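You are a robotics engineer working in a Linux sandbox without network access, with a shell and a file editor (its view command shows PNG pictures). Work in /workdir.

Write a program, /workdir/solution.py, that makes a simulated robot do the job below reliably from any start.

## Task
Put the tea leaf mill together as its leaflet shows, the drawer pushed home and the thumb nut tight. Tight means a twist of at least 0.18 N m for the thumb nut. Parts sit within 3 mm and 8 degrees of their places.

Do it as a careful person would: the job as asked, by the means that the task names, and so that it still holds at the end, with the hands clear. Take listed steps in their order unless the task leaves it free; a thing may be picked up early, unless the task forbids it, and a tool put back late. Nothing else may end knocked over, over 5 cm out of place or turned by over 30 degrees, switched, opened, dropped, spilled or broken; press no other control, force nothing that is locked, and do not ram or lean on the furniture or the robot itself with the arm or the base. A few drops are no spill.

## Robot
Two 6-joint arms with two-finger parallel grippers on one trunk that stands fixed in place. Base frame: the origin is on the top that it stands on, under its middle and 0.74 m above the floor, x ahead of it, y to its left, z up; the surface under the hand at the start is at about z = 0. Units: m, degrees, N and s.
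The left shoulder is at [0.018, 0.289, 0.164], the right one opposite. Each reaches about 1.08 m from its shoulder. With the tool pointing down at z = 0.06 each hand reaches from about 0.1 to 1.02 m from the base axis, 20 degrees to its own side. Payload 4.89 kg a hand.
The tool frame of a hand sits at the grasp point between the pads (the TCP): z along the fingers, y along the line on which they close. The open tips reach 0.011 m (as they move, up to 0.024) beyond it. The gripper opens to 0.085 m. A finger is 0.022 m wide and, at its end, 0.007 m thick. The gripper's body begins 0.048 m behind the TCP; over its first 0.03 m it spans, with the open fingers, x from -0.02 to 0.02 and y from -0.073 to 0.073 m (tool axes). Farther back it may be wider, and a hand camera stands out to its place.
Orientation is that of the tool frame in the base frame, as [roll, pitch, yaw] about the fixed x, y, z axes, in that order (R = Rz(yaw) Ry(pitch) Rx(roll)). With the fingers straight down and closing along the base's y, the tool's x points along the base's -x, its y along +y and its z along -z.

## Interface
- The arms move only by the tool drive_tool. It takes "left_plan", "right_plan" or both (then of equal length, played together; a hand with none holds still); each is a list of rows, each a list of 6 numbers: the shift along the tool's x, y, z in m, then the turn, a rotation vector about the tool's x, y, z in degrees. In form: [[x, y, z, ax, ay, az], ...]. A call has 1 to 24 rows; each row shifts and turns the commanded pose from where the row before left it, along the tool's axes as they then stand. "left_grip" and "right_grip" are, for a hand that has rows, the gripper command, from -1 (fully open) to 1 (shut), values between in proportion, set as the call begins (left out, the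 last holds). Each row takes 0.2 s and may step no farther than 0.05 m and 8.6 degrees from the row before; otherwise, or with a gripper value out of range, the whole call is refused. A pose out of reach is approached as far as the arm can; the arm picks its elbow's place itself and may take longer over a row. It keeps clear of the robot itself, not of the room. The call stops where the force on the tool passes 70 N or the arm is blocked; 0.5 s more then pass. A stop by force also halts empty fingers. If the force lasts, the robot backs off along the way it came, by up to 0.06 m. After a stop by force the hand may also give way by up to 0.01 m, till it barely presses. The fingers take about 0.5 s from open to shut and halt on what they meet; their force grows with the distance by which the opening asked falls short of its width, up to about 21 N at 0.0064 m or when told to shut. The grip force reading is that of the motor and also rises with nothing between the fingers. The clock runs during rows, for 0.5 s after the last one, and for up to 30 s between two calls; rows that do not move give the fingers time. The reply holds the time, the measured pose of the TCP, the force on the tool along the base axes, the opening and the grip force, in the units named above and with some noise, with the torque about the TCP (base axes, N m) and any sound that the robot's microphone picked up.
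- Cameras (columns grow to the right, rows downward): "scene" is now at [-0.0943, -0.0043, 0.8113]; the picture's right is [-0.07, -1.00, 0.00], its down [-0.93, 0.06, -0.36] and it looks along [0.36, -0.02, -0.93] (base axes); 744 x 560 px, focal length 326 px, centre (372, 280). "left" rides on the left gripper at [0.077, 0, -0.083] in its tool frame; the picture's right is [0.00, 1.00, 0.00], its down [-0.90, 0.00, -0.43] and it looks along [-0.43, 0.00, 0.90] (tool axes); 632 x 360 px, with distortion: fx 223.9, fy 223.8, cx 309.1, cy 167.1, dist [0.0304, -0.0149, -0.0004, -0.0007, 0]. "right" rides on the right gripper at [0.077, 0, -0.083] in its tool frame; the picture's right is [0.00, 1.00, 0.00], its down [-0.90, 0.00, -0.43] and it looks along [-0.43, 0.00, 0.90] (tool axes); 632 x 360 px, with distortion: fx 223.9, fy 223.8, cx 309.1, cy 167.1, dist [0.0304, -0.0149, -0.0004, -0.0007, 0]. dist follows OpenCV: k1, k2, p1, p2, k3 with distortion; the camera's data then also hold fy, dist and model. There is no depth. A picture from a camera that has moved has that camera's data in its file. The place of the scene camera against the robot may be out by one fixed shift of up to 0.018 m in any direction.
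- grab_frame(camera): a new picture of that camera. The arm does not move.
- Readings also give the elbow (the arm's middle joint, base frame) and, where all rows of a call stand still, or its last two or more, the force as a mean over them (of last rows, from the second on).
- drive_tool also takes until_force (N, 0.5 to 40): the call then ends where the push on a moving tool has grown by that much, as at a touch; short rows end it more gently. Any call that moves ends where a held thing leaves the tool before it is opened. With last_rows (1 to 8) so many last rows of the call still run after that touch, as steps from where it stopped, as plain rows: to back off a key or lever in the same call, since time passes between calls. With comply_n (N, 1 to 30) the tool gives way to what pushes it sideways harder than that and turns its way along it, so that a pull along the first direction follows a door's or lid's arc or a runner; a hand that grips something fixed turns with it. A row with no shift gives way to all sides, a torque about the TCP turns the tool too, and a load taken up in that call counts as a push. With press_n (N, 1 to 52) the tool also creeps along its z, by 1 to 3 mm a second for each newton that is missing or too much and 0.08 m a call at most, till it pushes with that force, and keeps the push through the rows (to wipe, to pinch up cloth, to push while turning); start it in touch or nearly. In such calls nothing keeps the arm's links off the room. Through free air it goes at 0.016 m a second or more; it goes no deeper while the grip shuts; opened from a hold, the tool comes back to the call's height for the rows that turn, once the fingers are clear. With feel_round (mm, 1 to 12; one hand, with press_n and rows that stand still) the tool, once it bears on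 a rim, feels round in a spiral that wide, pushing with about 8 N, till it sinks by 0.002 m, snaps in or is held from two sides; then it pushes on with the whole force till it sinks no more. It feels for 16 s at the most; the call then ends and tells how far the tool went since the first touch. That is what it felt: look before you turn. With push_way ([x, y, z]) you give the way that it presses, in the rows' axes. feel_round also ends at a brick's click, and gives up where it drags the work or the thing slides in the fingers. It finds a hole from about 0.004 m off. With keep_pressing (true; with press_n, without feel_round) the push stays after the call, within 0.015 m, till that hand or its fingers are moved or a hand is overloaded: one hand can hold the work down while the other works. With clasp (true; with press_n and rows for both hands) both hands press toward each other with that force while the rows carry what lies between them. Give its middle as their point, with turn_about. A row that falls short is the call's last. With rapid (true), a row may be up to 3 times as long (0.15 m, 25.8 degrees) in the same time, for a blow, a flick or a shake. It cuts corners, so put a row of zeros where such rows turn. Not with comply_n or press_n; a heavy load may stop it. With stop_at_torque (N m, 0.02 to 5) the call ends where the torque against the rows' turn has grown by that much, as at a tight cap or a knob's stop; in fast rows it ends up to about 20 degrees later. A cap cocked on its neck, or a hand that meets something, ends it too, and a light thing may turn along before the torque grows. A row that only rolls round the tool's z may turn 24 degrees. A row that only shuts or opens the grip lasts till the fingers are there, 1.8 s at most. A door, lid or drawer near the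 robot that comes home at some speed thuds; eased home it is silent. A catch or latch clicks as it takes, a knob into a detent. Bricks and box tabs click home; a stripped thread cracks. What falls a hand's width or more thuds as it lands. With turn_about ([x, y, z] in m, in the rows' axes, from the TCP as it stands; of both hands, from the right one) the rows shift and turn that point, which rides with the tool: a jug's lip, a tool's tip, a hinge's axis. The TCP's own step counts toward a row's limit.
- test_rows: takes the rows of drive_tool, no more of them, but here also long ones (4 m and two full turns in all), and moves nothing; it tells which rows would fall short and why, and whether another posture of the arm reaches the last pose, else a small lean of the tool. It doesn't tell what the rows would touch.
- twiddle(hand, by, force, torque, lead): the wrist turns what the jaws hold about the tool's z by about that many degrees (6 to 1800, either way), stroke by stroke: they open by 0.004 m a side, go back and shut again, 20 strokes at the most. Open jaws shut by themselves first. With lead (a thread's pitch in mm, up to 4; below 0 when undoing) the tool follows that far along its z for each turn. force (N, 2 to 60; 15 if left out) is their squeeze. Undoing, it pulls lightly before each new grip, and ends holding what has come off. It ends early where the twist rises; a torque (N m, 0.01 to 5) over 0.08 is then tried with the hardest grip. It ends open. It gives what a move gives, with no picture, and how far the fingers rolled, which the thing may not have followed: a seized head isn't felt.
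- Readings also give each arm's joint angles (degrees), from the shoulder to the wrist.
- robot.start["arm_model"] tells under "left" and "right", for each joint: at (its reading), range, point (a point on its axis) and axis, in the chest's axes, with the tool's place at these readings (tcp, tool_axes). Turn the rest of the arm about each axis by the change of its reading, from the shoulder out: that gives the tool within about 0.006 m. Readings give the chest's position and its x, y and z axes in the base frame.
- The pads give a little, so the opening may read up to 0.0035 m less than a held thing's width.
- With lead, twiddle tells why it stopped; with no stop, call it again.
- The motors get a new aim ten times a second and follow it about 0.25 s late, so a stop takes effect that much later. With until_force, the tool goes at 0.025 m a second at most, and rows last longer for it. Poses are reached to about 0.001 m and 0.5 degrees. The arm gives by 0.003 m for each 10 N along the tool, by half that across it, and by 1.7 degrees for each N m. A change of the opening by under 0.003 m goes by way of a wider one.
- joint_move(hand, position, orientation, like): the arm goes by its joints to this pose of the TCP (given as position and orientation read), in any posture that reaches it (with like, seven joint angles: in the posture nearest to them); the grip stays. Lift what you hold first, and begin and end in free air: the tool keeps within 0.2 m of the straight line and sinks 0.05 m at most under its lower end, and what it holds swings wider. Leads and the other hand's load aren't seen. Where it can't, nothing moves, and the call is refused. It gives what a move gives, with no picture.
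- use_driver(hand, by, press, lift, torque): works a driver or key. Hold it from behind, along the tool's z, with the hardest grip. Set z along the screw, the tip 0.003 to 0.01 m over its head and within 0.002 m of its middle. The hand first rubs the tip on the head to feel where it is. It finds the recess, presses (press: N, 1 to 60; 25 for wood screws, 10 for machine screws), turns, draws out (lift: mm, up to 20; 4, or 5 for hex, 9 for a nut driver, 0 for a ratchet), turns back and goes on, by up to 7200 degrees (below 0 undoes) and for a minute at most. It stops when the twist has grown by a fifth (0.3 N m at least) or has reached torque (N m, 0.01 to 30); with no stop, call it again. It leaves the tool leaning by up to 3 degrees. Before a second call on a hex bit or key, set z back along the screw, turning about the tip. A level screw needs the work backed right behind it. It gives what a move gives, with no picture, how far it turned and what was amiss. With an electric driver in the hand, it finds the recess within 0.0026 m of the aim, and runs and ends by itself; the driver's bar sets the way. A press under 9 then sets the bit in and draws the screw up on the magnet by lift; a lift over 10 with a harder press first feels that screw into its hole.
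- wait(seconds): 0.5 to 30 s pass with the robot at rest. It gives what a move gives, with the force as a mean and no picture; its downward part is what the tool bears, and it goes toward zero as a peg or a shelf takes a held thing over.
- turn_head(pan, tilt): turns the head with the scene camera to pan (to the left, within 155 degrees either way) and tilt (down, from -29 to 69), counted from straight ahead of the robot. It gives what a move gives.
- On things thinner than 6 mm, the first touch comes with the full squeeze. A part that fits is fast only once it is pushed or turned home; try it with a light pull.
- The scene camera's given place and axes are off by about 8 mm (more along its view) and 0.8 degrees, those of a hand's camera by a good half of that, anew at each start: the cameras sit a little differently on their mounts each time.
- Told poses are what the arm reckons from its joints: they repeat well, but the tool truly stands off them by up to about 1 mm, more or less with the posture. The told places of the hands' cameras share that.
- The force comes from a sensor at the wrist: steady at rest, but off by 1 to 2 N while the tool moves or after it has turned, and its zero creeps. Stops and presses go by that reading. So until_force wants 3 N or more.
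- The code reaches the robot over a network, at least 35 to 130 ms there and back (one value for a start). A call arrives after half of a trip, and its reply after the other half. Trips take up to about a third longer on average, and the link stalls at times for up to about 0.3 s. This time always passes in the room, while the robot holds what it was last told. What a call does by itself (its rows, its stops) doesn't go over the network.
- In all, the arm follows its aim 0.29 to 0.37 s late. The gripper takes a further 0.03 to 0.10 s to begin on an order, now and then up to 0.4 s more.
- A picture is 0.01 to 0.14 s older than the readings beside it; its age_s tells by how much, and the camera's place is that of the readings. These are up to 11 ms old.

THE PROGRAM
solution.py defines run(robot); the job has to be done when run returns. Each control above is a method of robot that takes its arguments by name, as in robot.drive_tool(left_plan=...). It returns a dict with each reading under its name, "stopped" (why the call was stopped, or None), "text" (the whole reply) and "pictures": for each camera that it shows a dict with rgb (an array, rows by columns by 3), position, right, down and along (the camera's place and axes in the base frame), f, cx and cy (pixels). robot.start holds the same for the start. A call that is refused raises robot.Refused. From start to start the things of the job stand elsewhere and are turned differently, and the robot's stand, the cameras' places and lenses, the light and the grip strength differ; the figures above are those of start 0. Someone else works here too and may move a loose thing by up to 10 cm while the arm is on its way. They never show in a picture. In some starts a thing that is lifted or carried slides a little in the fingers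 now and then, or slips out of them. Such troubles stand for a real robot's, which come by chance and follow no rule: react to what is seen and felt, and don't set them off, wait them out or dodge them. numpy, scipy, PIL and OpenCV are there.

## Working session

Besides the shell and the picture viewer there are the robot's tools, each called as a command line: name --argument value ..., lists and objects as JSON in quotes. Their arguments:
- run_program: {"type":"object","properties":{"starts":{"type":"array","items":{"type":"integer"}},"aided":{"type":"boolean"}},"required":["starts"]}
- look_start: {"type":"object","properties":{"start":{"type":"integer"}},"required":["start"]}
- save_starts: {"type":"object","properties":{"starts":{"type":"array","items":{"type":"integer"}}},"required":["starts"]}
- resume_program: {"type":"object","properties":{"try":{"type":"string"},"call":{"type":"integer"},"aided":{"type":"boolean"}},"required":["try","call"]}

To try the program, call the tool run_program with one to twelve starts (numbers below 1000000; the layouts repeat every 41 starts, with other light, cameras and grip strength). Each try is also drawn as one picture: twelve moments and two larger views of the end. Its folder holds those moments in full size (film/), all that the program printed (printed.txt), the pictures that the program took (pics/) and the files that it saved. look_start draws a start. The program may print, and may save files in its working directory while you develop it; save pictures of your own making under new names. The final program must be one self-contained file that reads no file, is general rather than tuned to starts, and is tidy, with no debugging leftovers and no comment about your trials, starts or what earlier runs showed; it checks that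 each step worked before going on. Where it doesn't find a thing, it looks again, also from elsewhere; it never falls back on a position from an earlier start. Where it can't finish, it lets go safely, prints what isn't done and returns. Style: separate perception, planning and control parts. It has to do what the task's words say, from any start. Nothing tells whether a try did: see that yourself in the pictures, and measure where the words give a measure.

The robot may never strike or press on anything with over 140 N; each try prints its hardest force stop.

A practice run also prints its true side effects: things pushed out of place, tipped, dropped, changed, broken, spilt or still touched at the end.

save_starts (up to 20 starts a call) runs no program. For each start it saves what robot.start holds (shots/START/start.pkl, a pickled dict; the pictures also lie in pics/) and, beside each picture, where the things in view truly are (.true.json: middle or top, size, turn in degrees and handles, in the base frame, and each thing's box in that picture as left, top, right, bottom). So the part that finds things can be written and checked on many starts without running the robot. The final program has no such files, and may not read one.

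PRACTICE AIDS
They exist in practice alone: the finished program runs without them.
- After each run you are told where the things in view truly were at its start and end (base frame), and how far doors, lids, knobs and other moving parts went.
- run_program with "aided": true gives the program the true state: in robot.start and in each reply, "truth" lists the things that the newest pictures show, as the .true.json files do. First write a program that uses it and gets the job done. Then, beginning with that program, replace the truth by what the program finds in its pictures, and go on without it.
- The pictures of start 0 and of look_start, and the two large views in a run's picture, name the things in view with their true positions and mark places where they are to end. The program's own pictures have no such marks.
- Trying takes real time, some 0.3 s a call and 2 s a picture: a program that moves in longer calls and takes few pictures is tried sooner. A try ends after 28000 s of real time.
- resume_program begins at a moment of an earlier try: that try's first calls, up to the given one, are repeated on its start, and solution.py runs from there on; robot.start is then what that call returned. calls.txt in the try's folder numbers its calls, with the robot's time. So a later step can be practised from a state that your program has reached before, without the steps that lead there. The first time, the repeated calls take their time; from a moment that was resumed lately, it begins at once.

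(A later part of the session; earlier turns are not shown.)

```bash
cd /workdir && sed -n 1,340p src/d_planning.py
```

```text
# =============================================================================
# Planning
#
# A hand's state is [x, y, z, yaw, tilt]: the TCP, and the tool turned from
# straight down. The camera is on the side opposite to the yaw, and a positive
# tilt lowers it. The yaw is not wrapped, so it tells how the wrist is wound.
# =============================================================================


SIDES = ("right", "left")  # the right hand first: the wall hems the left one in
OTHER = {"left": "right", "right": "left"}


def tool_axes(states):
    """The tool's axes, as columns, for an array of states."""
    ahead, side = heading(states[..., 3]), heading(states[..., 3] + 90)
    tilt = np.radians(states[..., 4:5])
    return np.stack([-ahead * np.cos(tilt) - UP * np.sin(tilt), side,
                     ahead * np.sin(tilt) - UP * np.cos(tilt)], axis=-1)


def tool_frame(state):
    return Frame(state[:3], tool_axes(np.asarray(state, float)))


def shifted(state, shift):
    return np.asarray(state, float) + np.r_[shift, 0.0, 0.0]


def between(a, b, step=0.012, turn=4.0):
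    """States on the straight way from a to b, both included."""
    count = max(np.linalg.norm(b[:3] - a[:3]) / step, np.linalg.norm(b[3:] - a[3:]) / turn)
    return np.linspace(a, b, int(np.ceil(count)) + 1)


def leaflet_distance(points):
    x, y, z = np.moveaxis(points, -1, 0)
    front = unit(np.array([-LEAFLET_TOP, LEAFLET_LEAN]))
    back = unit(np.array([LEAFLET_TOP, LEAFLET_DEPTH - LEAFLET_LEAN]))
    profile = np.max([front[0] * x + front[1] * z, back[0] * (x - LEAFLET_DEPTH) + back[1] * z,
                      z - LEAFLET_TOP], axis=0)
    beside = np.abs(y) - LEAFLET_HALF_WIDTH
    return np.hypot(np.maximum(profile, 0), np.maximum(beside, 0)) + np.minimum(np.maximum(profile, beside), 0)


def thing_distance(thing, points):
    """From points in a thing's frame to a simple hull of it."""
    if thing is LEAFLET:
        return leaflet_distance(points) - 0.007
    if thing is MILL:
        return np.min([box_distance(points, (-0.066, -0.066, 0), (0.066, 0.066, 0.012)),
                       box_distance(points, (-0.055, -0.055, 0), (0.055, 0.055, 0.078)),
                       segment_distance(points, UP * 0.08, UP * (SPINDLE_TIP - 0.004)) - 0.005], axis=0)
    if thing.round:
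        rim = np.hypot(points[..., 0], points[..., 1])
        return box_distance(np.stack([rim, points[..., 2]], axis=-1), (-1, 0), (thing.radius, thing.height))
    return box_distance(points, *thing.shape.bounds)


def hand_balls(opening):
    """Balls [x, y, z, radius] that cover the fingers, the gripper and its camera, in the tool frame."""
    tip, half = tip_reach(opening), opening / 2
    balls = [(0, 0, z, 0.041) for z in (-0.105, -0.14, -0.175, -0.21)]
    balls += [(-0.038, 0, -0.1, 0.022), (0.055, 0, -0.105, 0.02), (0.084, 0, -0.097, 0.028)]
    for s in (-1, 1):
        balls += [(x, s * (half + 0.0035), tip - z, 0.005) for x in (-0.007, 0.007) for z in (0.005, 0.014)]
        balls += [(0, s * (half + 0.006), tip - 0.028, 0.013), (0, s * (half + 0.008), tip - 0.048, 0.018),
                  (0, s * (0.04 + 0.18 * opening), -0.062, 0.02), (0, s * 0.02, -0.07, 0.022)]
    return np.array(balls)


def load_balls(load):
    """Balls that cover a held part, in the tool frame."""
    form, in_tool = load.form, load.in_tool
    low, high = form.shape.bounds
    if form.round:
        radius = min(form.radius, form.height / 2)
        ring = heading(np.arange(0, 360, 45)) * (form.radius - radius) + form.middle
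        return np.c_[in_tool(ring), np.full(len(ring), radius * 1.15)]
    radius = (high - low).min() / 2
    grid = itertools.product(*(np.linspace(a + radius, b - radius, int(np.ceil((b - a) / radius / 1.5 - 0.3)))
                               for a, b in zip(low, high)))
    centres = in_tool(list(grid))
    return np.c_[centres, np.full(len(centres), radius * 1.15)]


class Linkage:
    """One arm's links, in the elbow-up posture that it starts in."""

    def __init__(self, model, chest):
        self.base, shoulder, _, elbow, wrist, knuckle, _ = np.array(model["point"]) + chest
        tcp, pointing = np.array(model["tcp"]) + chest, np.array(model["tool_axes"])[2]
        inward = unit(shoulder - self.base)
        self.side = np.sign(self.base[1])
        self.upper_offset, self.fore_offset, self.tool_offset = (np.array([shoulder, elbow, knuckle]) - self.base) @ inward
        self.upper = np.linalg.norm(np.cross(elbow - shoulder, inward))
        self.fore = np.linalg.norm(wrist - elbow)
        self.tool = (tcp - knuckle) @ pointing
        self.link = np.linalg.norm(tcp - self.tool * pointing - knuckle)
        self.limits = np.delete(model["range"], 2, axis=0)

    def solve(self, states):
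        """The joints' slack (degrees; below 0 out of reach) and the links, as (end, end, radius) by name."""
        axes = tool_axes(states)
        pointing = axes[..., 2]
        corner = states[:, :3] - self.tool * pointing
        out = corner - self.base
        span = np.maximum(np.hypot(out[:, 0], out[:, 1]), 1e-6)
        swing = azimuth(out) + self.side * np.degrees(np.arcsin(np.minimum(self.tool_offset / span, 1)))
        ahead, inward = heading(swing), heading(swing - 90 * self.side)
        link = unit(np.cross(inward, pointing)) * self.side
        knuckle = corner - self.link * link
        reach, rise = np.sum((knuckle - self.base) * ahead, axis=1), knuckle[:, 2] - self.base[2]
        far = np.hypot(reach, rise)
        bend = np.arccos(np.clip((far**2 - self.upper**2 - self.fore**2) / (2 * self.upper * self.fore), -1, 1))
        lean = np.arctan2(reach, rise) - np.arctan2(self.fore * np.sin(bend), self.upper + self.fore * np.cos(bend))
        nod = lean + bend + np.arctan2(link[:, 2], np.sum(link * ahead, axis=1))
        splay = np.degrees(np.arccos(np.clip(np.sum(inward * pointing, axis=1), -1, 1)))
        roll = np.degrees(np.arctan2(np.sum(link * axes[..., 1], axis=1), np.sum(link * -axes[..., 0], axis=1)))
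        roll = states[:, 3] - swing + wrap(-roll - states[:, 3] + swing)
        joints = np.c_[-self.side * swing, np.degrees(np.c_[lean, bend, nod]), splay, self.side * roll]
        slack = np.minimum(joints - self.limits[:, 0], self.limits[:, 1] - joints).min(axis=1)
        slack = np.min([slack, np.degrees(bend) - 8, 58 - np.abs(splay - 90),
                        (span - self.tool_offset - 0.025) * 1000], axis=0)
        shoulder = self.base + self.upper_offset * inward
        elbow = shoulder + self.upper * (ahead * np.sin(lean)[:, None] + UP * np.cos(lean)[:, None])
        step = (self.upper_offset - self.fore_offset) * inward
        wrist = knuckle - (self.tool_offset - self.fore_offset) * inward
        base = np.broadcast_to(self.base, shoulder.shape)
        links = {"base": (base * (1, 1, 0), base + 0.02 * UP, 0.063),
                 "shoulder": (base + 0.038 * inward, shoulder + 0.02 * inward, 0.06),
                 "upper arm": (shoulder, elbow, 0.051),
                 "bulge": (elbow + 0.17 * (shoulder - elbow), elbow + 0.15 * (shoulder - elbow), 0.075),
                 "elbow": (elbow + 0.01 * inward, elbow - step + 0.012 * inward, 0.057),
                 "forearm": (elbow - step, wrist, 0.04),
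                 "wrist": (wrist - 0.02 * inward, knuckle, 0.041),
                 "knuckle": (knuckle - 0.01 * link, corner + 0.01 * link, 0.041),
                 "hand": (corner - 0.02 * pointing, corner + 0.13 * pointing, 0.041)}
        return slack, links

    def swing(self, state):
        """The azimuth of the arm's plane, which is the yaw with the wrist at its middle."""
        out = state[:3] - self.tool * tool_axes(state)[:, 2] - self.base
        lead = np.degrees(np.arcsin(min(self.tool_offset / max(np.hypot(*out[:2]), 1e-6), 1)))
        return azimuth(out) + self.side * lead

    def unwound(self, state):
        """The same pose, with the yaw at which the wrist is within half a turn of its middle."""
        state = np.array(state, float)
        swing = self.swing(state)
        state[3] = swing + wrap(state[3] - swing)
        return state


MAST = [(np.array(a), np.array(b), radius) for a, b, radius in (
    ((0.0, 0, 0.0), (0.0, 0, 0.035), 0.056),
    ((0.035, 0, 0.08), (-0.1, 0, 0.085), 0.037),
    ((-0.01, 0, 0.1), (-0.13, 0, 0.8), 0.018),
    ((-0.11, -0.05, 0.84), (-0.11, 0.05, 0.84), 0.08))]


def arm_capsules(linkage, state):
    """An arm with its hand, as (end, end, radius)."""
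    hand = tool_frame(state)
    return [(a[0], b[0], radius) for a, b, radius in linkage.solve(state[None])[1].values()] + [
        (*hand([(0, -0.04, -0.05), (0, 0.04, -0.05)]), 0.04),
        (*hand([(0, -0.04, -0.01), (0, 0.04, -0.01)]), 0.025),
        (*hand([(0, 0, -0.1), (0.084, 0, -0.097)]), 0.03)]


class Space:
    """The room for one hand's moves, with the other arm standing still.

    Gaps are what is left beyond the margins, so any gap of 0 or more will do.
    """

    HAND_MARGIN, LINK_MARGIN = 0.035, 0.04  # from the arms, as the robot itself keeps them
    ROOM_MARGIN = 0.012
    CRUISE_MARGIN, CLOSE_MARGIN = 0.02, 0.003

    def __init__(self, world, linkage, opening, load=None, other_arm=()):
        self.world, self.linkage, self.other_arm = world, linkage, other_arm
        self.balls = hand_balls(opening)
        self.bare = len(self.balls)
        if load is not None:
            self.balls = np.vstack([self.balls, load_balls(load)])

    def gaps(self, states, close=False, touching=()):
        """The least gap at each state; close work may go low, and among the things it is touching."""
        return self.all_gaps(states, close, touching).min(axis=1)

    def all_gaps(self, states, close=False, touching=()):
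        """A row for each state, a column for each obstacle."""
        states = np.atleast_2d(states)
        slack, links = self.linkage.solve(states)
        hand = states[:, None, :3] + np.einsum("nij,bj->nbi", tool_axes(states), self.balls[:, :3])
        points, radii = [hand], [self.balls[:, 3]]
        for name, count in (("hand", 2), ("knuckle", 4), ("wrist", 4), ("forearm", 10),
                            ("elbow", 4), ("bulge", 1), ("upper arm", 10), ("shoulder", 4)):
            a, b, radius = links[name]
            points.append(np.linspace(a, b, count, axis=1))
            radii.append(np.full(count, radius))
        points, radii = np.concatenate(points, axis=1), np.concatenate(radii)
        held, outer = len(self.balls), len(self.balls) + 6
        apart = np.full(len(radii), self.LINK_MARGIN)
        apart[:held], apart[self.bare:held] = self.HAND_MARGIN, self.CLOSE_MARGIN
        apart += self.world.caution

        def least(distances, margins):
            return (distances - (radii + margins)[:distances.shape[1]]).min(axis=1)

        gaps = [(slack - 3) / 300, least(self.world.wall - points[..., 1], self.ROOM_MARGIN)]
        gaps.append(least(capsule_distances(points, MAST).min(axis=2), self.ROOM_MARGIN + self.world.caution))
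        if self.other_arm:
            gaps.append(least(capsule_distances(points, self.other_arm).min(axis=2), apart))
        for name, count in (("base", outer), ("shoulder", outer), ("upper arm", outer), ("bulge", held),
                            ("forearm", self.bare)):
            a, b, radius = links[name]
            gaps.append(least(segment_distance(points[:, :count], a[:, None], b[:, None]) - radius, apart))
        gaps.append(least(hand[:, :7, 2], 0.008) if close else least(hand[..., 2], self.world.floor))
        gaps.append((points[..., 2] - radii)[:, held + 2:].min(axis=1) - HOPPER.height - self.ROOM_MARGIN)
        for thing, place in self.world.everything().items():
            if thing.part not in touching:
                reach = points if thing in (MILL, LEAFLET) else hand
                gaps.append(least(thing_distance(thing, place.local(reach)),
                                  self.CLOSE_MARGIN if close else self.CRUISE_MARGIN))
        return np.transpose(gaps)

    def way_out(self, start):
        """The corners of a way up out of the work, as far as there is room, and then off whatever it is too near to."""
        rise = between(start, raised(start, PERCH))
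        gaps = self.gaps(rise, close=True, touching=(MILL, *STEPS))
        top = rise[np.minimum.accumulate(gaps) >= min(gaps[0], 0) - 0.001][-1]
        steps = 0.025 * unit(np.array(list(itertools.product((0, -1, 1), repeat=3))))
        aside = np.array([shifted(top, step) for step in steps])
        scores = np.minimum(self.gaps(aside, close=True), 0.005)
        scores[0] += 0.007
        return [top, aside[scores.argmax()]]

    def route(self, start, goal):
        """The corners of a clear way from start to goal, or None. Only by its ends is it as near to things as they are."""
        ends = np.array([start, goal])
        end_gaps = self.all_gaps(ends)

        def free(states):
            away = np.linalg.norm((states[:, None] - ends)[..., :2], axis=2)
            bars = (end_gaps + 0.25 * np.maximum(away - 0.06, 0)[..., None]).min(axis=1)
            return (self.all_gaps(states) >= np.minimum(bars, 0) - 0.001).all(axis=1)

        def clear(a, b):
            return free(between(a, b)).all()

        if self.gaps(goal, close=True, touching=(MILL, *STEPS))[0] < -0.004:
            return None
        if clear(start, goal):
            return [goal]
        stops = np.vstack([ends, *(some[free(some)][:50] for some in self._stops(start, goal))])
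        apart = stops[:, None] - stops
        costs = (np.linalg.norm(apart[..., :3], axis=2) + np.linalg.norm(apart[..., 3:], axis=2) / 400) ** 1.5 + 0.03
        passed = set()
        for _ in range(150):
            before = dijkstra(costs, indices=1, return_predecessors=True)[1]
            path = [0]
            while before[path[-1]] >= 0:
                path.append(before[path[-1]])
            for leg in set(zip(path, path[1:])) - passed:
                if clear(*stops[list(leg)]):
                    passed.add(leg)
                else:
                    costs[leg] = costs[leg[::-1]] = np.inf
            if passed.issuperset(zip(path, path[1:])):
                return self._shorten(stops[path], clear) if len(path) > 1 else None
        return None

    @staticmethod
    def _stops(start, goal):
        """Some lots of states that a way might go by."""
        random = np.random.default_rng(0)
        yield np.array([np.r_[end[:2], max(end[2], z), end[3], tilt]
                        for end in (start, goal) for z in (0, 0.25, 0.32) for tilt in (end[4], 0)])
        for end in (start, goal):
            yield end + random.normal(0, (0.07, 0.07, 0.05, 25, 12), (150, 5))
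        low, high = sorted((start[3], goal[3]))
        for reach in (0.3, 0.6):
            yield random.uniform((0.15, -reach, 0.22, low - 25, 0), (0.2 + reach, reach, 0.2 + reach / 2, high + 25, 0), (150, 5))

    @staticmethod
    def _shorten(way, clear):
        corners, at = [], 0
        while at < len(way) - 1:
            at = next((k for k in range(len(way) - 1, at + 1, -1) if clear(way[at], way[k])), at + 1)
            corners.append(way[at])
        return corners


CAMERA_IN_TOOL = np.array([0.077, 0.0, -0.083])
CLEAR_SIGHT = 19.0  # the angle from the tool's z at which the camera looks past the fingers, with room all round
ALL_YAWS = np.arange(0, 360, 15.0)
STROKE = 150.0  # how far to either side of its middle the wrist turns the nut
PERCH = 0.225  # the height of the TCP from which it looks before it goes down
STIR = 0.008  # the radius of the circles in which the mill is slid as it is turned


def viewing_state(target, yaw, slant, distance):
    """The camera looks at the target in the yaw's direction, slanting from straight down; backward if below 0."""
    camera = target - distance * tool_frame([0, 0, 0, yaw, slant]).R[:, 2]
    tilt = slant - CLEAR_SIGHT
    return np.r_[camera - tool_frame([0, 0, 0, yaw, tilt])(CAMERA_IN_TOOL), yaw, tilt]


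def holding_state(hold, place, yaw, tilt):
    """The state that puts the pads on the hold. Tilted pads meet it near their lowest corner."""
    across, _, pointing = tool_frame([0, 0, 0, yaw, tilt]).R.T
    tip = place(hold.point) - 0.0066 * np.clip(tilt / 30, -1, 1) * across * (1, 1, 0) + 0.011 * abs(across[2]) * UP
    return np.r_[tip - tip_reach(hold.width) * pointing, yaw, tilt]


def pinching(form, place, pinch, turn, yaw, tilt):
    """The state that pinches a fallen part, and the load, which is to be set down turned toward upright by so much."""
    after = tipped(form.part, form.axis, form.angle - np.sign(form.angle) * turn)
    own = place * form.inner
    goal = own * after.inner.inverse()
    across, _, pointing = tool_frame([0, 0, 0, yaw, tilt]).R.T
    tip = own(pinch.point) + 0.008 * pointing
    for table, gap in ((place, 0.002), (goal, -0.001)):
        up = table.R[:, 2]
        tip += up * max(gap + 0.011 * abs(across @ up) - table.local(tip)[2], 0)
    state = np.r_[tip - tip_reach(pinch.width) * pointing, yaw, tilt]
    return state, Load(after, pinch, tool_frame(state).inverse() * goal, for_fitting=False)


def placing_state(load, goal, yaw=None):
    """The state that stands a held part at the goal. A round part gets the yaw, another the winding nearest to it."""
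    up = load.in_tool.R[:, 2]
    tilt = np.degrees(np.arctan2(-up[0], -up[2]))
    if not load.form.round:
        needed = goal.yaw - (tool_frame([0, 0, 0, 0, tilt]) * load.in_tool).yaw
        yaw = needed if yaw is None else yaw + wrap(needed - yaw)
```

```bash
cd /workdir && sed -n 340,660p src/d_planning.py
```

```text
        yaw = needed if yaw is None else yaw + wrap(needed - yaw)
    return np.r_[goal.p - tool_frame([0, 0, 0, yaw, tilt])(load.in_tool.p), yaw, tilt]


def at_depth(state, mill, y):
    """The state shifted along the drawer's way, till the TCP has this y in the mill's frame."""
    return shifted(state, mill.R[:, 1] * (y - mill.local(state[:3])[1]))


def drawer_states(load, mill, yaw=None, play=0.001):
    """The held drawer before its slot, this far over the slot's floor, and then as far in as the fingers allow."""
    out = placing_state(load, mill * Frame((0, -0.105, DRAWER.seat[2] + play)), yaw)
    return out, at_depth(out, mill, -0.08)


def pushing_states(mill, yaw, tilt):
    """Shut fingers behind the knob of the half open drawer, and then on the knob with the drawer home."""
    across, _, pointing = tool_frame([0, 0, 0, yaw, tilt]).R.T
    corner = tip_reach(0) * pointing + 0.011 * across * np.sign(across @ mill.R[:, 1])
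    return [np.r_[mill((0, y, 0.029)) - corner, yaw, tilt] for y in (KNOB_HOME - 0.053, KNOB_HOME)]


def stirring(start, goal):
    """States that drag the mill along in small circles: while it slides, a light twist is enough to turn it."""
    turn = goal[3] - start[3]
    way = np.linspace(start, goal, 8 * max(int(np.ceil(abs(turn) / 8)), 2) + 1)
    way[1:-1, :3] += STIR * heading(np.copysign(45, turn) * np.arange(1, len(way) - 1))
    return way[1:]


def carried(state, before, after):
    """The state that keeps to a thing as it goes from one place to another."""
    return np.r_[after(before.local(state[:3])), state[3] + wrap(after.yaw - before.yaw), state[4]]


def backed_off(state, distance):
    return shifted(state, -distance * tool_axes(state)[:, 2])


def raised(state, height):
    return np.r_[state[:2], max(state[2], height), state[3:]]


def from_above(way, height=PERCH):
    """The way, led in to from a perch straight over its first state."""
    return [*np.linspace(raised(way[0], height), way[0], 4)[:-1], *way]


def gape(hold):
    """The opening with which the fingers go round a hold."""
    return min(hold.width + 0.024, FULL_OPENING)


def slack_grip(hold):
    """The opening with which they let go of it."""
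    return min(hold.width + 0.016, FULL_OPENING)


@dataclass
class Choice:
    """A way for one hand (states, the first of them reached through free air), and a rest for the other."""

    side: str
    way: np.ndarray
    rest: np.ndarray
    score: float


@dataclass
class Grasp:
    """How a part is to be taken up, and how it will then sit in the hand."""

    choice: Choice
    load: Load


class Planner:
    """Chooses among ways for the hands."""

    ENOUGH = 0.015  # a gap beyond this is no better

    def __init__(self, world, arms):
        self.world = world
        self.arms = arms  # by side: they tell their present state and opening
        self.linkages = {side: arm.linkage for side, arm in arms.items()}

    def imagining(self, thing, place):
        """A planner for the world with a thing elsewhere."""
        world = replace(self.world, places=Places(self.world.places), last_seen=dict(self.world.last_seen))
        world.put(thing, place)
        return Planner(world, self.arms)

    def space(self, side, opening, load=None, rest=None):
        other = OTHER[side]
        rest = self.arms[other].state if rest is None else rest
        return Space(self.world, self.linkages[side], opening, load, arm_capsules(self.linkages[other], rest))

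    def rests(self, side):
        """States in which an idle arm may wait, swung to all sides."""
        linkage = self.linkages[side]
        options = []
        for swing in linkage.side * np.array([0, 15, 30, 45, 65, 90, 125, -30, -60]):
            foot = linkage.base * (1, 1, 0) + linkage.tool_offset * heading(swing - 90 * linkage.side)
            options.append([[*(foot + reach * heading(swing) + z * UP), swing, 0] for reach, z in
                            ((0.62, 0.45), (0.48, 0.5), (0.34, 0.45), (0.34, 0.62), (0.26, 0.7))])
        options = np.array(options)
        clear = Space(self.world, linkage, FULL_OPENING).gaps(options.reshape(-1, 5)).reshape(len(options), -1) >= 0
        clear &= (options[..., 0] > -0.25) & (options[..., 0] < 0.72) & (options[..., 1] > -0.8)
        return np.array([states[fine.argmax()] for states, fine in zip(options, clear) if fine.any()])

    def home(self, side, other_states):
        """The first of a hand's rests that leaves room for the other arm in all of these states."""
        rests = self.rests(side)
        gaps = np.min([self.space(side, FULL_OPENING, None, state).gaps(rests) for state in other_states], axis=0)
        return first(rest for rest, gap in zip(rests, gaps) if gap >= 0.01)

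    def moves(self, choice):
        """The legs (side, corners) that bring the idle hand to its rest and the other to the chosen way, or None."""
        side, other = choice.side, OTHER[choice.side]
        go, rest = (side, choice.way[0]), (other, choice.rest)
        passing = between(self.arms[other].state, choice.rest, 0.08, 20)
        homes = [(side, self.home(side, states)) for states in ([choice.rest], passing)]
        homes += [(side, state) for state in self.rests(side)[3:6]]
        for plan in ([rest, go], *([home, rest, go] for home in homes if home[1] is not None)):
            states, legs = {hand: arm.state for hand, arm in self.arms.items()}, []
            for hand, goal in plan:
                if np.abs((goal - states[hand]) * (300, 300, 300, 1, 1)).max() > 1.5 or goal is go[1]:
                    space = self.space(hand, self.arms[hand].opening, self.world.loads.get(hand), states[OTHER[hand]])
                    legs.append((hand, space.route(states[hand], goal)))
                    states[hand] = goal
                    if not legs[-1][1]:
                        break
            else:
                return legs
        return None

    def choose(self, side, ways, opening, load=None, close=True, touching=(), costs=0.0):
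        """The clearest of the ways, less its cost, or None where none is clear."""
        linkage, other = self.linkages[side], OTHER[side]
        ways = np.array(ways, float)
        for way in ways:
            way[:, 3] += linkage.unwound(way[0])[3] - way[0, 3]
        costs = costs + 1e-5 * np.abs(ways[:, 0, 3] - self.arms[side].state[3])

        def gaps(space):
            return space.gaps(ways.reshape(-1, 5), close, touching).reshape(len(ways), -1).min(axis=1)

        alone = gaps(Space(self.world, linkage, opening, load))
        ways, alone, costs = ways[alone >= 0], alone[alone >= 0], costs[alone >= 0]
        hope = np.max(np.minimum(alone, self.ENOUGH) - costs, initial=-np.inf)
        best, tries, idle = None, 4, self.arms[other].state
        rests = [idle] * bool(idle[2] > 0.4 or other in self.world.loads) + list(self.rests(other))
        for count, rest in enumerate(rests if len(ways) else ()):
            bother = 0.005 + 0.0005 * count if count else 0.0
            bar = best.score if best else -np.inf
            if hope - bother <= bar or not tries:
                break
            space = self.space(side, opening, load, rest)
            together = gaps(space)
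            scores = np.where(together >= 0, np.minimum(alone, np.minimum(together + 0.008, self.ENOUGH)) - costs, -np.inf)
            if scores.max() - bother > bar:
                way, home = ways[scores.argmax()], self.home(side, [rest])
                if home is not None and space.route(home, way[0]):
                    best = Choice(side, way, rest, scores.max() - bother)
                else:
                    tries -= 1
        return best

    def viewing(self, side, target, bearing, slant, distance, close=False):
        """A way to where the camera looks at the target, as near to this bearing and slant as may be."""
        changes = list(itertools.product(np.arange(-180, 180, 20), (0, 12), (0, 0.06, 0.14), (0, 180)))
        states = [viewing_state(target, bearing + turn + about, (slant - steeper) * (-1 if about else 1), distance + back)
                  for turn, steeper, back, about in changes]
        ways = [from_above([state]) if close else [state] for state in states]
        costs = np.abs(changes) @ (4e-4, 6e-4, 0.1, 1e-5)
        return self.choose(side, ways, self.arms[side].opening, self.world.loads.get(side), close, costs=costs)

    def approach(self, side, options):
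        """The grasp for the clearest of these pairs of a state and a load, or None."""
        ways = [from_above([backed_off(grip, back) for back in (0.07, 0.045, 0.02, 0)], height)
                for height in (PERCH, 0.14) for grip, _ in options]
        load = options[0][1]
        choice = self.choose(side, ways, gape(load.hold), touching=(load.part,), costs=np.repeat((0, 0.01), len(options)))
        return choice and Grasp(choice, min(options, key=lambda option: abs(wrap(option[0][3] - choice.way[-1][3])))[1])

    def grasps(self, side, part, for_fitting):
        """Clear grasps of a part where it stands, the best liked first."""
        place = self.world.places[part]
        for hold in part.holds if for_fitting else part.spare_holds:
            for tilt, yaws in itertools.product(hold.tilts, [[place.yaw + yaw] for yaw in hold.yaws] or [ALL_YAWS]):
                grips = [holding_state(hold, place, yaw, tilt) for yaw in yaws]
                yield self.approach(side, [(grip, Load(part, hold, tool_frame(grip).inverse() * place, for_fitting))
                                           for grip in grips])

    def pinches(self, side, form, to_turn):
        """Clear grasps of a fallen part: from the side that is to come up, or else only to fetch it as it lies."""
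        place = self.world.places[form]
        places = [Frame.upright(*place.p, yaw) for yaw in ALL_YAWS] if form.round else [place]
        for pinch in form.part.pinches:
            jaw = form.inner.R[:, pinch.axis]
            if not to_turn and abs(jaw[2]) < 0.4:
                ways = itertools.product([0], ANY_TILT, azimuth(jaw) + np.array([90, -90]))
            elif pinch.axis == form.axis:
                top = azimuth(np.sign(form.angle) * np.cross(jaw, UP))
                ways = [(turn, tilt, top + 180 * (tilt > 0)) for turn in ((90, 75) if abs(form.angle) < 135 else (100, 90))
                        for high in (35, 43, 27) for tilt in (high - turn, high) if high - turn > -70]
            else:
                continue
            for turn, tilt, yaw in ways:
                yield self.approach(side, [pinching(form, lies, pinch, turn, lies.yaw + yaw, tilt) for lies in places])

    def fitting(self, side, load):
        """The way that brings a held part to its seat."""
        part, seat = load.part, self.world.seat(load.part)
        if part is DRAWER:
            out, inside = drawer_states(load, self.world.places[MILL])
            ways = [from_above([out, inside, *pushing_states(self.world.places[MILL], *out[3:])])]
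        elif part is NUT:
            middle = self.linkages[side].swing(placing_state(load, seat, 0))
            ways = [from_above([placing_state(load, seat, middle + roll) for roll in np.linspace(STROKE, -STROKE, 11)])]
        else:
            states = [placing_state(load, seat, yaw) for yaw in (ALL_YAWS if part.round else [None])]
            ways = [from_above([state], state[2] + SPINDLE_TIP + 0.03 - part.seat[2]) for state in states]
        return self.choose(side, ways, slack_grip(load.hold), load, touching=(MILL, part, *self.world.fitted))

    def pushing(self):
        """A way that pushes the drawer home."""
        mill = self.world.places[MILL]
        ways = [from_above(pushing_states(mill, mill.yaw + yaw, tilt)) for yaw, tilt in ((90, 0), (-90, -32), (-90, -42))]
        return first(self.choose(side, ways, 0.0, touching=(MILL, *self.world.fitted)) for side in SIDES)

    def direct(self, form):
        """A grasp from which a standing part can be fitted, or a fallen one turned; None if there is none."""
        if form is form.part:
            return first(grasp for side in SIDES for grasp in self.grasps(side, form, True)
                         if grasp and self.fitting(side, grasp.load))
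        return first(grasp for side in SIDES for grasp in self.pinches(side, form, True)
                     if grasp and any(self.setting_down(side, grasp.load, spot) for spot in self.free_spots(grasp.load.form)))

    def at_seat(self, part):
        """A grasp of the part in its seat; None if there is no room at the mill to fit it, wherever it comes from."""
        loads = [Load(part, hold, tool_frame(holding_state(hold, Frame(), yaw, tilt)).inverse())
                 for hold in part.holds for tilt in hold.tilts for yaw in hold.yaws or (0,)]
        return first(Grasp(choice, load) for side in SIDES for load in loads for choice in [self.fitting(side, load)] if choice)

    def free_spots(self, form):
        """Places on the table with room round them, those near the part and the middle first."""
        spots = np.array(list(itertools.product(np.arange(0.16, 0.5, 0.035), np.arange(-0.35, 0.36, 0.035), [0.01])))
        room = [thing_distance(thing, place.local(spots)) for thing, place in self.world.places.items()
                if thing.part is not form.part]
        room += [np.linalg.norm((spots - linkage.base)[:, :2], axis=1) - 0.22 for linkage in self.linkages.values()]
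        spots = spots[np.min(room, axis=0) > form.radius + 0.035] * (1, 1, 0)
        last = self.world.last_seen[form.part]
        far = np.linalg.norm(spots - last.p, axis=1) + 0.7 * np.linalg.norm(spots - (0.3, 0, 0), axis=1)
        return [Frame.upright(*point, last.yaw + turn) * Frame(-form.middle * (1, 1, 0))
                for point in spots[np.argsort(far)][:25]
                for turn in ((0,) if form.round else (0, 45, -45, 90, -90, 135, -135, 180))]

    def setting_down(self, side, load, spot):
        ways = [from_above([placing_state(load, spot, yaw)]) for yaw in (ALL_YAWS if load.form.round else [None])]
        return self.choose(side, ways, slack_grip(load.hold), load, touching=(load.part,))

    def handy(self, form, spot):
        """Whether the work could go on with the part at this spot, with room to spare."""
        grasp = self.imagining(form.settled, spot).direct(form.settled)
        return grasp is not None and grasp.choice.score > 0.004

    def parking(self, side, load):
        """A way to set a held part down, if possible where it is handy."""
        options = ((spot, self.setting_down(side, load, spot)) for spot in self.free_spots(load.form))
        anywhere = None
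        for spot, choice in options:
            if choice and self.handy(load.form, spot):
                return choice
            anywhere = anywhere or choice
        return anywhere

    def relay(self, form):
        """A grasp that takes a part from an awkward place to a handy one, or None."""
        options = self.grasps if form is form.part else self.pinches
        grasps = [grasp for side in SIDES for grasp in itertools.islice(filter(None, options(side, form, False)), 3)]
        grasps.sort(key=lambda grasp: (grasp.choice.side != SIDES[0]) * 0.01 - min(grasp.choice.score, 0.008))
        for spot in self.free_spots(form) if grasps else ():
            grasp = first(grasp for grasp in grasps if self.setting_down(grasp.choice.side, grasp.load, spot))
            if grasp and self.handy(form, spot):
                return grasp
        return None

    def mill_move(self, parts):
        """The way that turns the mill by its square shank, and shifts it if need be, till these parts can be fitted."""
        mill, hold = self.world.places[MILL], MILL.holds[0]
        shifts = [np.zeros(3), *(heading(np.arange(0, 360, 45)) * 0.035)]
        moves = sorted(itertools.product((0, 25, -25, 50, -50, 80, -80, 110, -110, 145, -145, 180, -180), shifts),
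                       key=lambda move: abs(move[0]) + 2000 * np.linalg.norm(move[1]))
        for turn, shift in moves[1:]:
            steps = np.linspace(0, 1, 3 + abs(turn) // 12)
            places = [Frame.upright(*(mill.p + shift * k), mill.yaw + turn * k) for k in steps]
            there = self.imagining(MILL, places[-1])
            if not self._mill_passes(places) or not all(map(there.at_seat, parts)):
                continue
            ways = []
            for yaw in hold.yaws:
                grips = [holding_state(hold, place, mill.yaw + yaw + turn * k, 0) for place, k in zip(places, steps)]
                ways.append([raised(grips[0], PERCH), *grips, raised(grips[-1], PERCH)])
            choice = first(self.choose(side, ways, gape(hold), touching=(MILL, *self.world.fitted)) for side in SIDES)
            if choice:
                return choice
        return None

    def _mill_passes(self, places):
        corners = np.array(square(0.066, 0.012))
        outline = np.concatenate([np.linspace(a, b, 12) for a, b in zip(corners, np.roll(corners, 1, axis=0))])
        points = np.array([place(outline) for place in places])
        gaps = [thing_distance(thing, place.local(points)) for thing, place in self.world.places.items()
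                if thing is not MILL]
        feet = [(linkage.base * (1, 1, 0), linkage.base, 0.075) for linkage in self.linkages.values()]
        gaps = np.min([*gaps, capsule_distances(points, MAST + feet).min(axis=2)], axis=(0, 2))
        return gaps.min() >= min(STIR + 0.008, gaps[0] - 0.001)
```

```bash
cd /workdir && cat dev/ed.py dev/data.py dev/t_slip.py dev/t_att.py dev/t_seat2.py; cat dev/x_log.py; cat dev/build.py
```

```text
def sub(p,pairs):
    s=open(p).read()
    for a,b in pairs:
        assert s.count(a)==1,(p,a,s.count(a))
        s=s.replace(a,b)
    open(p,'w').write(s)
def cut(p,a,b,new):
    s=open(p).read(); i=s.index(a); j=s.index(b,i) if b else len(s); open(p,'w').write(s[:i]+new+s[j:])
from truth import *
from mont import mont
import glob,os
_m=load('/workdir/shots/0/start.pkl'); LINK={h:Linkage(_m['arm_model'][h],np.array(_m['chest position'])) for h in SIDES}
class _L: pass
_l=_L(); _l.readings=_m; NOMINAL=Frame(CAMERA_IN_TOOL,(Arm(_l,'right',LINK['right']).frame.inverse()*camera_frame(_m['pictures']['right'])).R)
def view_of(f,offset=None):
    d=load(f); side=d.get('side','right'); l=_L(); l.readings=d['last']; arms={h:Arm(l,h,LINK[h]) for h in SIDES}
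    caps=[*MAST,*arm_capsules(LINK[side],arms[side].state)[:6],*arm_capsules(LINK[OTHER[side]],arms[OTHER[side]].state)]
    v=View(d['pic'],arms[side].frame,arms[side].opening,Frame(*d['camera']) if 'camera' in d else NOMINAL,caps,offset); v.side=side; v.name=f[5:-4]
    T={**d.get('known',{}),**{t['name']:t for t in d['truth'] or []}}
    v.truth={BYNAME[n]:true_place(t) for n,t in T.items()}; v.raw={BYNAME[n]:t for n,t in T.items()}; v.inview=[BYNAME[t['name']] for t in d['truth'] or []]
    return v
RUNS=sorted(glob.glob('runs/014_*'),key=lambda p:int(p.split('start')[1]))
def bgr(v,g=0.7): return (255*(v.rgb[...,::-1]/255.)**g).astype(np.uint8).copy()
def crop(v,shape,place,others=(),size=300,pad=12,dots=True,tag=''):
    P,N=outline(v,Body(shape,place),[Body(shape,place),*others],2.0); uv=v.project(place(P)); all_=v.project(place(shape.vertices))
    c=(all_.min(0)+all_.max(0))/2; r=(all_.max(0)-all_.min(0)).max()/2+pad; k=size/(2*r)
    A=np.array([[k,0,size/2-k*c[0]],[0,k,size/2-k*c[1]]]); im=cv2.warpAffine(bgr(v),A,(size,size),flags=cv2.INTER_CUBIC)
    if len(P) and dots:
        o,s=edges_near(v,uv,N,1.5)
        for p,oo,ss in zip(uv@A[:,:2].T+A[:,2],o,s): cv2.circle(im,tuple(int(round(x)) for x in p),1,(0,255,0) if ss>2.5 and abs(oo)<.9 else (0,0,255),-1)
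    cv2.putText(im,tag,(3,12),0,0.4,(0,255,255),1)
    return im
def tw(F): return np.r_[F.p*1000,Rotation.from_matrix(F.R).as_rotvec(degrees=True)]
def thing_of(n): return BYNAME[n] if isinstance(n,str) else tipped(BYNAME[n[0]],*n[1:])
def logged(f):
    """view + world as the program had them"""
    d=load(f); m=d['mount'] and Frame(*d['mount']); v=view_of(f,m)
    W=World(); W.table=d['table']; W.fitted=tuple(BYNAME[n] for n in d['fitted'])
    for n,p in d['places'].items(): W.put(thing_of(n),Frame(*p))
    W.tumbled={BYNAME[n] for n in d.get('tumbled',())}
    for n,p in d.get('last_seen',{}).items(): W.last_seen.setdefault(BYNAME[n],Frame(*p))
    v.step=d['step']; v.load=None
    if d['load']:
        part=thing_of(d['load'][0]); v.load=W.loads[v.side]=Load(part,Hold((0,0,0),d['load'][2],()),Frame(*d['load'][1]))
    return v,W

def recal(run,side='right'):
    fs=[f for f in sorted(glob.glob(run+'/v*.pkl')) if load(f)['step']=='calibrate' and load(f)['side']==side][:4]
    vs=[logged(f) for f in fs]
    return calibrate(vs[-1][1],[v for v,_ in vs])
"""true slips of held parts, against what the program made of them"""
from data import *
import sys,time,copy
for r in sys.argv[1:]:
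    seqs=[]
    for f in sorted(glob.glob(r+'/v*.pkl')):
        d=load(f)
        if not d['load']: continue
        form=thing_of(d['load'][0]); part=form.part
        if d['load'][4] is None: seqs.append([part.name.split()[-1],f[-7:-4],[]]); first=None
        th={t['name']:t for t in d['truth']}.get(part.name)
        if not seqs or not th or form is not part: continue
        s=d['side']; H=Frame(d['last'][s+'_position'],Rotation.from_euler('xyz',d['last'][s+'_orientation'],degrees=True).as_matrix())
        P=H*Frame(*d['load'][3]); e=(np.array(th['centre'])-P(part.middle))*1e3
        if first is None: first=H.R.T@e
        e=e-H.R@first
        seqs[-1][2].append((e[2],e@np.cross(H.R[:,1],UP),th['tilt'],P.lean))
    for n,v,rows in seqs:
        a=np.array(rows)
        if len(a) and (np.abs(a[:,:2]).max()>1.6 or np.abs(a[:,2]-a[:,3]).max()>2): print(r[5:],n,v,' '.join('%.1f/%.1f/%d(%.0f)'%x for x in rows))
"""attitude offline on the logged inspections"""
from data import *
import sys,re,time,sol
def nm(t): return t.name.split()[-1]+('' if t is t.part else '(%s%d)'%('XYZ'[t.axis],t.angle))
_fit=sol.fit_edges; LOG=[]
def fit(views,bodies,*a,**k):
    r=_fit(views,bodies,*a,**k)
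    if len(views)>1: LOG.append((bodies[0].shape,bodies[0].slack[3],r[0][0]))
    return r
sol.fit_edges=fit
for run in sys.argv[1:]:
    cur=None; seen=set()
    for l in open(run+'/log.txt'):
        if l.startswith('>> inspect'): part=BYNAME[l[11:].strip()]; cur=[]
        m=re.search(r'picture (v\d+)',l)
        if m and cur is not None: cur.append(m.group(1))
        if l.startswith('>> ') and 'inspect' not in l and 'calibrate' not in l: cur=None
        if 'ATTITUDE' in l and cur:
            key=l[l.index('true'):]
            if os.environ.get("ONCE") and key in seen and 'None' not in l or len(os.environ.get('ONLY',''))and os.environ['ONLY'] not in part.name: continue
            seen.add(key)
            vs=[logged(f'{run}/{c}.pkl') for c in cur[-6:][1::2]]; W=vs[-1][1]; LOG.clear(); t0=time.time()
            r=attitude(W,part,[v for v,_ in vs]); th=vs[-1][0].raw[part]
            best={}
            for sh,loose,b in LOG:
                k=nm([f for f in part.forms if f.shape is sh][0])+'~'*bool(loose)
                if k not in best or b.merit>best[k].merit: best[k]=b
            print(run[5:],cur[-1],'true',th['tilt'],th['yaw'],'->',r and (nm(r[0]),((r[1](r[0].middle)-th['centre'])*1000).round(1).tolist(),round(r[1].yaw)),'%.0fs'%(time.time()-t0),' '.join('%s +%d-%d=%d'%(k,b.support*b.points,(1-b.support)*b.points,b.merit) for k,b in sorted(best.items(),key=lambda x:-x[1].merit)[:4]),flush=True)
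            if r and os.environ.get('GRASP') and th['tilt']>5:
                W.put(*r); l_=type('L',(),{})(); l_.readings=load(f'{run}/{cur[-1]}.pkl')['last']; W.wall=0.55
                P=Planner(W,{h:Arm(l_,h,LINK[h]) for h in SIDES}); g=P.direct(r[0]) or P.relay(r[0]); print('      grasp',g and (g.choice.side,nm(g.load.form),g.load.hold,g.choice.way[-1][3:]))
"""seat_check offline on all logged seating views, with the inner figures"""
from data import *
import sys,re,pickle
def detail(view, world, part):
    def fit(body, *others):
        return fit_edges([view], [body], others, 0.004)[0][0]
    rest = mill_shape(tuple(other for other in world.fitted if other is not part))
    bare = fit(Body(rest, world.places[MILL], (2, 2, 0, 0, 0, 1)))
    seat = bare.place * Frame(part.seat)
    if part is DRAWER: out, farthest, slack = -AXES[Y], 0.065, (0.3, 5, 0.3, 0, 0, 0)
    else: out, farthest, slack = UP, SPINDLE_TIP - part.seat[2], (0.3, 0.3, 4, 1, 1, 0 if part.round else 5)
    body = max((fit(Body(part.shape, seat * Frame(out * distance), slack), bare) for distance in np.arange(0, farthest + 0.003, 0.006)), key=lambda body: body.support)
    gain = body.merit + fit(Body(rest, bare.place), body).merit - fit(Body(rest, bare.place)).merit
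    return body,bare,gain,seat.local(body.place.p) @ out
if __name__=='__main__':
  for run in sys.argv[1:]:
    for l in open(run+'/log.txt'):
        m=re.search(r'picture (v\d+)',l)
        if m: last=m.group(1)
        m=re.match(r'     seat: (.*) out (\S+) (?:true (\[.*\]) tilt (\S+))?',l)
        if m:
            v,W=logged(f'{run}/{last}.pkl'); take_in(W,v); part=BYNAME[m.group(1)]; t=eval(m.group(3) or '[99,99,99]')
            if MILL not in W.places: continue
            b,bare,gain,out=detail(v,W,part)
            print(part.name.split()[-1],'OK ' if np.linalg.norm(t[:3])<4 or part is CRANK and np.linalg.norm(t[:2])<4 and t[2]<3 else 'BAD',run[5:],last,'out %.1f'%(out*1000),'s %.2f n %d g %.2f bare %.2f'%(b.support,b.points,gain/max(b.points,1),bare.support),t[:3],flush=True)
# ---- development logging ----
import pickle as _pk, time as _tm, traceback as _tb, builtins as _bi, os as _os
_BY={p.name:p for p in STEPS}; _BY['leaflet']=LEAFLET; _BY['leaf mill base']=MILL
_LOG=open('log.txt','w'); _S=dict(T={},n=0,job=None,t0=_tm.time())
def _log(*a): _bi.print(*a,file=_LOG,flush=True)
def print(*a): _bi.print('[%.0f]'%_S['job'].link.readings['t'],*[str(x)[:150] for x in a]); _log('PRINT',*a); 'short' in str(a) and _log('     TEXT',_S.get('text'),[_S['job'].link.readings[s+'_joint angles'] for s in SIDES])
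def _true(th):
    c=np.array(th['centre']); n=th['name']; F=Frame.upright(c[0],c[1],th['foot_top_z'][0],th['yaw'])
    if n=='leaflet': return Frame.upright(c[0],c[1],0,th['yaw']+90)*Frame((-0.0965,0,0))
    return F*Frame({'powder drawer':(0,0.0105,0),'mill crank':(-0.0365,0,0)}.get(n,(0,0,0)))
def _tw(F): return np.r_[F.p*1000,Rotation.from_matrix(F.R).as_rotvec(degrees=True)].round(1).tolist()
def _plain(F): return (F.p,F.R)
_STATES=open('states.pkl','wb')
def _key(t): return t.name if t is t.part else (t.name,t.axis,t.angle)
def _thing(k): return _BY[k] if isinstance(k,str) else tipped(_BY[k[0]],*k[1:])
def _nm(t): return t.name.split()[-1]+('' if t is t.part else '(%s%d)'%('XYZ'[t.axis],t.angle))
def _state(job):
    w=job.world; P=lambda d:{_key(t):_plain(p) for t,p in d.items()}
    return dict(places=P(w.places),last_seen=P(w.last_seen),fitted=[t.name for t in w.fitted],table=w.table,wall=w.wall,front_known=w.front_known,known=dict(_S['T']),
        mounts={s:m and _plain(m) for s,m in job.eyes.mounts.items()},tumbled=[t.name for t in w.tumbled],nut_tight=w.nut_tight,
        loads={s:dict(part=_key(l.form),width=l.hold.width,point=l.hold.point,axis=getattr(l.hold,'axis',None),taken=_plain(l.taken),looked=l.looked and _plain(l.looked),slip=_plain(l.slip),for_fitting=l.for_fitting) for s,l in w.loads.items()})
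def _restore(job,R):
    w=job.world; w.table,w.wall,w.front_known=R['table'],R['wall'],R['front_known']; w.fitted=tuple(_BY[n] for n in R['fitted'])
    w.places.update({_thing(n):Frame(*p) for n,p in R['places'].items()}); w.last_seen.update({_BY[n]:Frame(*p) for n,p in R['last_seen'].items()})
    w.tumbled={_BY[n] for n in R.get('tumbled',())}; w.nut_tight=R.get('nut_tight',False)
    for s in SIDES: job.eyes.cameras[s]=Frame(*R['cameras'][s]); job.eyes.mounts[s]=R['mounts'][s] and Frame(*R['mounts'][s])
    for s,l in R['loads'].items():
        t=_thing(l['part']); pt=l.get('point') or t.part.holds[0].point
        w.loads[s]=Load(t,Hold(pt,l['width'],()) if l.get('axis') is None else Pinch(l['axis'],pt,l['width']),Frame(*l['taken']),for_fitting=l.get('for_fitting',True),looked=l.get('looked') and Frame(*l['looked']),slip=Frame(*l['slip']) if 'slip' in l else Frame())
class _Robot:
    def __init__(s,r):
        s._r=r; s.start=r.start; s.Refused=r.Refused; s.calls=_S.get('calls0',0); R=_S.get('resume')
        if R:
            s.start={**r.start,'arm_model':R['arm_model'],'chest position':R['chest'],'pictures':dict.fromkeys(SIDES,dict(position=(0,0,0),right=(1,0,0),down=(0,1,0),along=(0,0,1)))}
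            _S['T']={**R['known'],**_S['T']}
    def __getattr__(s,name):
        def f(**k):
            if name=='test_rows':
                r=s._r.test_rows(**k); s.calls+=1; _S['text']=r['text']; return r
            job=_S['job']; _pk.dump((s.calls,_state(job)),_STATES); _STATES.flush()
            r=getattr(s._r,name)(**k); s.calls+=1
            if 'right_position' in r and name!='test_rows': _S['text']=' | '.join(l for l in r['text'].split('\n') if not l.startswith(('left_','right_','chest','head','t:','truth')))[:700]
            for th in r.get('truth') or []: _S['T'][th['name']]=th
            if name=='grab_frame':
                _S['n']+=1; w=job.world; side=k['camera']; m=job.eyes.mounts[side]; ld=w.loads.get(side)
                _pk.dump(dict(side=side,pic=dict(r['pictures'][side]),last={a:b for a,b in job.link.readings.items() if a not in('pictures','truth')},truth=r.get('truth'),known=dict(_S['T']),mount=m and _plain(m),camera=_plain(job.eyes.cameras[side]),
                    tumbled=[t.name for t in w.tumbled],last_seen={t.name:_plain(p) for t,p in w.last_seen.items()},places={_key(t):_plain(p) for t,p in w.places.items()},fitted=[t.name for t in w.fitted],table=w.table,
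                    load=ld and (_key(ld.form),_plain(ld.in_tool),ld.hold.width,ld.taken and _plain(ld.taken),ld.looked and _plain(ld.looked)),step=_S.get('step')),open('v%03d.pkl'%_S['n'],'wb'))
                _log('  #%d picture v%03d %s'%(s.calls,_S['n'],side))
            elif 'right_position' in r:
                side=k.get('hand') or ('left' if 'left_plan' in k else 'right'); job.link.readings=r; a=job.hands.arms[side]
                _log('  #%d t%.1f %s %s %d rows %s'%(s.calls,r['t'],name,side[0],len(k.get(side+'_plan',())),{x:(y if not isinstance(y,float) else round(y,2)) for x,y in k.items() if not x.endswith('plan') and x not in('push_way','hand')} or ''),
                     (a.state*[1e3,1e3,1e3,1,1]).round(1).tolist(),'F',r[side+'_force'],'M',r[side+'_moment'],'o',r[side+'_opening'],(r['stopped'] or '')[:200],
                     {x:y for x,y in r.items() if not x.startswith(('left','right','chest','head')) and x not in('t','text','stopped','truth','pictures')} or '')
                if name=='twiddle' or 'feel_round' in k: _log('     TEXT',' | '.join(l for l in r['text'].split('\n') if not l.startswith(('left','right','chest','head')))[:600])
            return r
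        return f
def _trace(cls,name):
    f=getattr(cls,name)
    def g(self,*a,**k):
        t=_tm.process_time(); _S['step']=name
        _log('>>',name,*[x.name if isinstance(x,Thing) else _nm(x.form) if isinstance(x,Load) else '%s %s score %.3f'%(x.side,(x.way[-1]*[1e3,1e3,1e3,1,1]).round(0).tolist(),x.score) if isinstance(x,Choice) else x if isinstance(x,str) else '' for x in a])
        return f(self,*a,**k)
    setattr(cls,name,g)
for _c,_ns in ((Job,'take park turn_mill put_on tighten slide_in push_home check take_again'),(Eyes,'survey seek calibrate find_front inspect seating')):
    for _n in _ns.split():
        if hasattr(_c,_n): _trace(_c,_n)
_take_in=take_in
def take_in(world,view,*a,**k):
    shown=_take_in(world,view,*a,**k); out=[]
    if _S.get('quiet'): return shown
    for t,b in shown.items():
        th=_S['T'].get(t.name); e=''
        f=world.form(t) or t
        if th and (th['tilt']>3 or f is not t): e=' e%s TRUE tilt %d yaw %d z%.0f'%(((b.place(f.middle)-th['centre'])*1000).round(1).tolist(),th['tilt'],th['yaw'],1000*th['centre'][2])+' y%.0f'%b.place.yaw
        elif th: e=' e%s'%((b.place.p-_true(th).p)[:2]*1000).round(1).tolist()+('' if t.round else ' y%.1f'%wrap(b.place.yaw-th['yaw']))+(' TILT%d'%th['tilt'] if th['tilt']>3 else '')
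        else: e=' @%s'%(b.place.p[:2]*1000).round(0).tolist()+('' if t.round else ' y%.0f'%b.place.yaw)
        out.append('%s c%.2f s%.2f v%.1f%s'%(_nm(f),b.colour,b.support,b.share,e))
    _log('     shown:',' | '.join(out),'; missing',[t.name.split()[-1] for t in SEARCH_ORDER if world.loose(t) and not world.form(t)]); return shown
_follow=follow_load
def follow_load(view,load,*a):
    first=load.looked is None; b=_follow(view,load,*a); th=_S['T'].get(load.part.name); P=view.hand*load.in_tool
    _log('     load:','FIRST' if first else '','s%.2f'%b.support,'slip',np.array(_tw(load.pads.inverse()*load.slip*load.pads))[[0,2,4]].tolist(),th and 'true-used %s tilt %s/%.0f'%(((np.array(th['centre'])-P(load.form.middle))*1000).round(1).tolist(),th['tilt'],P.lean)); return b
_seat=seat_check
def seat_check(view,world,part):
    r=_seat(view,world,part); th=_S['T'].get(part.name); m=_S['T'].get(MILL.name)
    _log('     seat:',part.name,'out %.1f'%(1000*r),th and m and 'true %s tilt %s'%(_tw((_true(m)*Frame(part.seat)).inverse()*_true(th)),th['tilt'])); return r
_att=attitude
def attitude(world,part,views):
    r=_att(world,part,views); th=_S['T'].get(part.name)
    _log('     ATTITUDE',r and (_nm(r[0]),_tw(r[1])),th and 'true %s tilt %s yaw %s'%(th['centre'],th['tilt'],th['yaw'])); return r
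_front=front_of
def front_of(signs):
    r=_front(signs); _log('     front',r,[' '.join('%d:%.1f/%.2f'%(k,*x) for k,x in enumerate(s) if x[0]) for s in signs]); return r
_cal=calibrate
def calibrate(world,views):
    _S['quiet']=True; r=_cal(world,views); _S['quiet']=False; _log('     MOUNT',r and _tw(r))
    for v in views: take_in(world,v)
    return r
_leaf=find_leaflet
def find_leaflet(views):
    r=_leaf(views); th=_S['T'].get('leaflet'); _log('     LEAFLET',r and _tw(r),r and th and _tw(_true(th).inverse()*r),'wall',_S['job'].world.wall,_S['job'].world.table.round(3).tolist()); return r
_init=Job.__init__
def _job_init(self,robot):
    _S['job']=self; _init(self,robot)
    if 'resume' in _S: _restore(self,_S['resume'])
    _pk.dump(dict(arm_model=robot.start['arm_model'],chest=robot.start['chest position'],cameras={s:_plain(c) for s,c in self.eyes.cameras.items()}),_STATES)
Job.__init__=_job_init
_run=run
def run(robot):
    for th in robot.start.get('truth') or []: _S['T'][th['name']]=th
    r=_Robot(robot)
    try: _run(r)
    except Exception: _bi.print(_tb.format_exc()[-1500:]); _log(_tb.format_exc())
    print('end; calls %d pictures %d real %.0f s cpu %.0f s'%(r.calls,_S['n'],_tm.time()-_S['t0'],_tm.process_time()))
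Job.SETBACKS=8
import sys,glob
parts=sorted(glob.glob('/workdir/src/[a-z]_*.py'))
src=''.join(open(p).read() for p in parts)
open('/workdir/dev/sol.py','w').write(src)
if len(sys.argv)>1:
    extra=''.join('\n\n'+open(a).read() for a in sys.argv[1:] if a!='final')
    open('/workdir/solution.py','w').write(src+extra)
```

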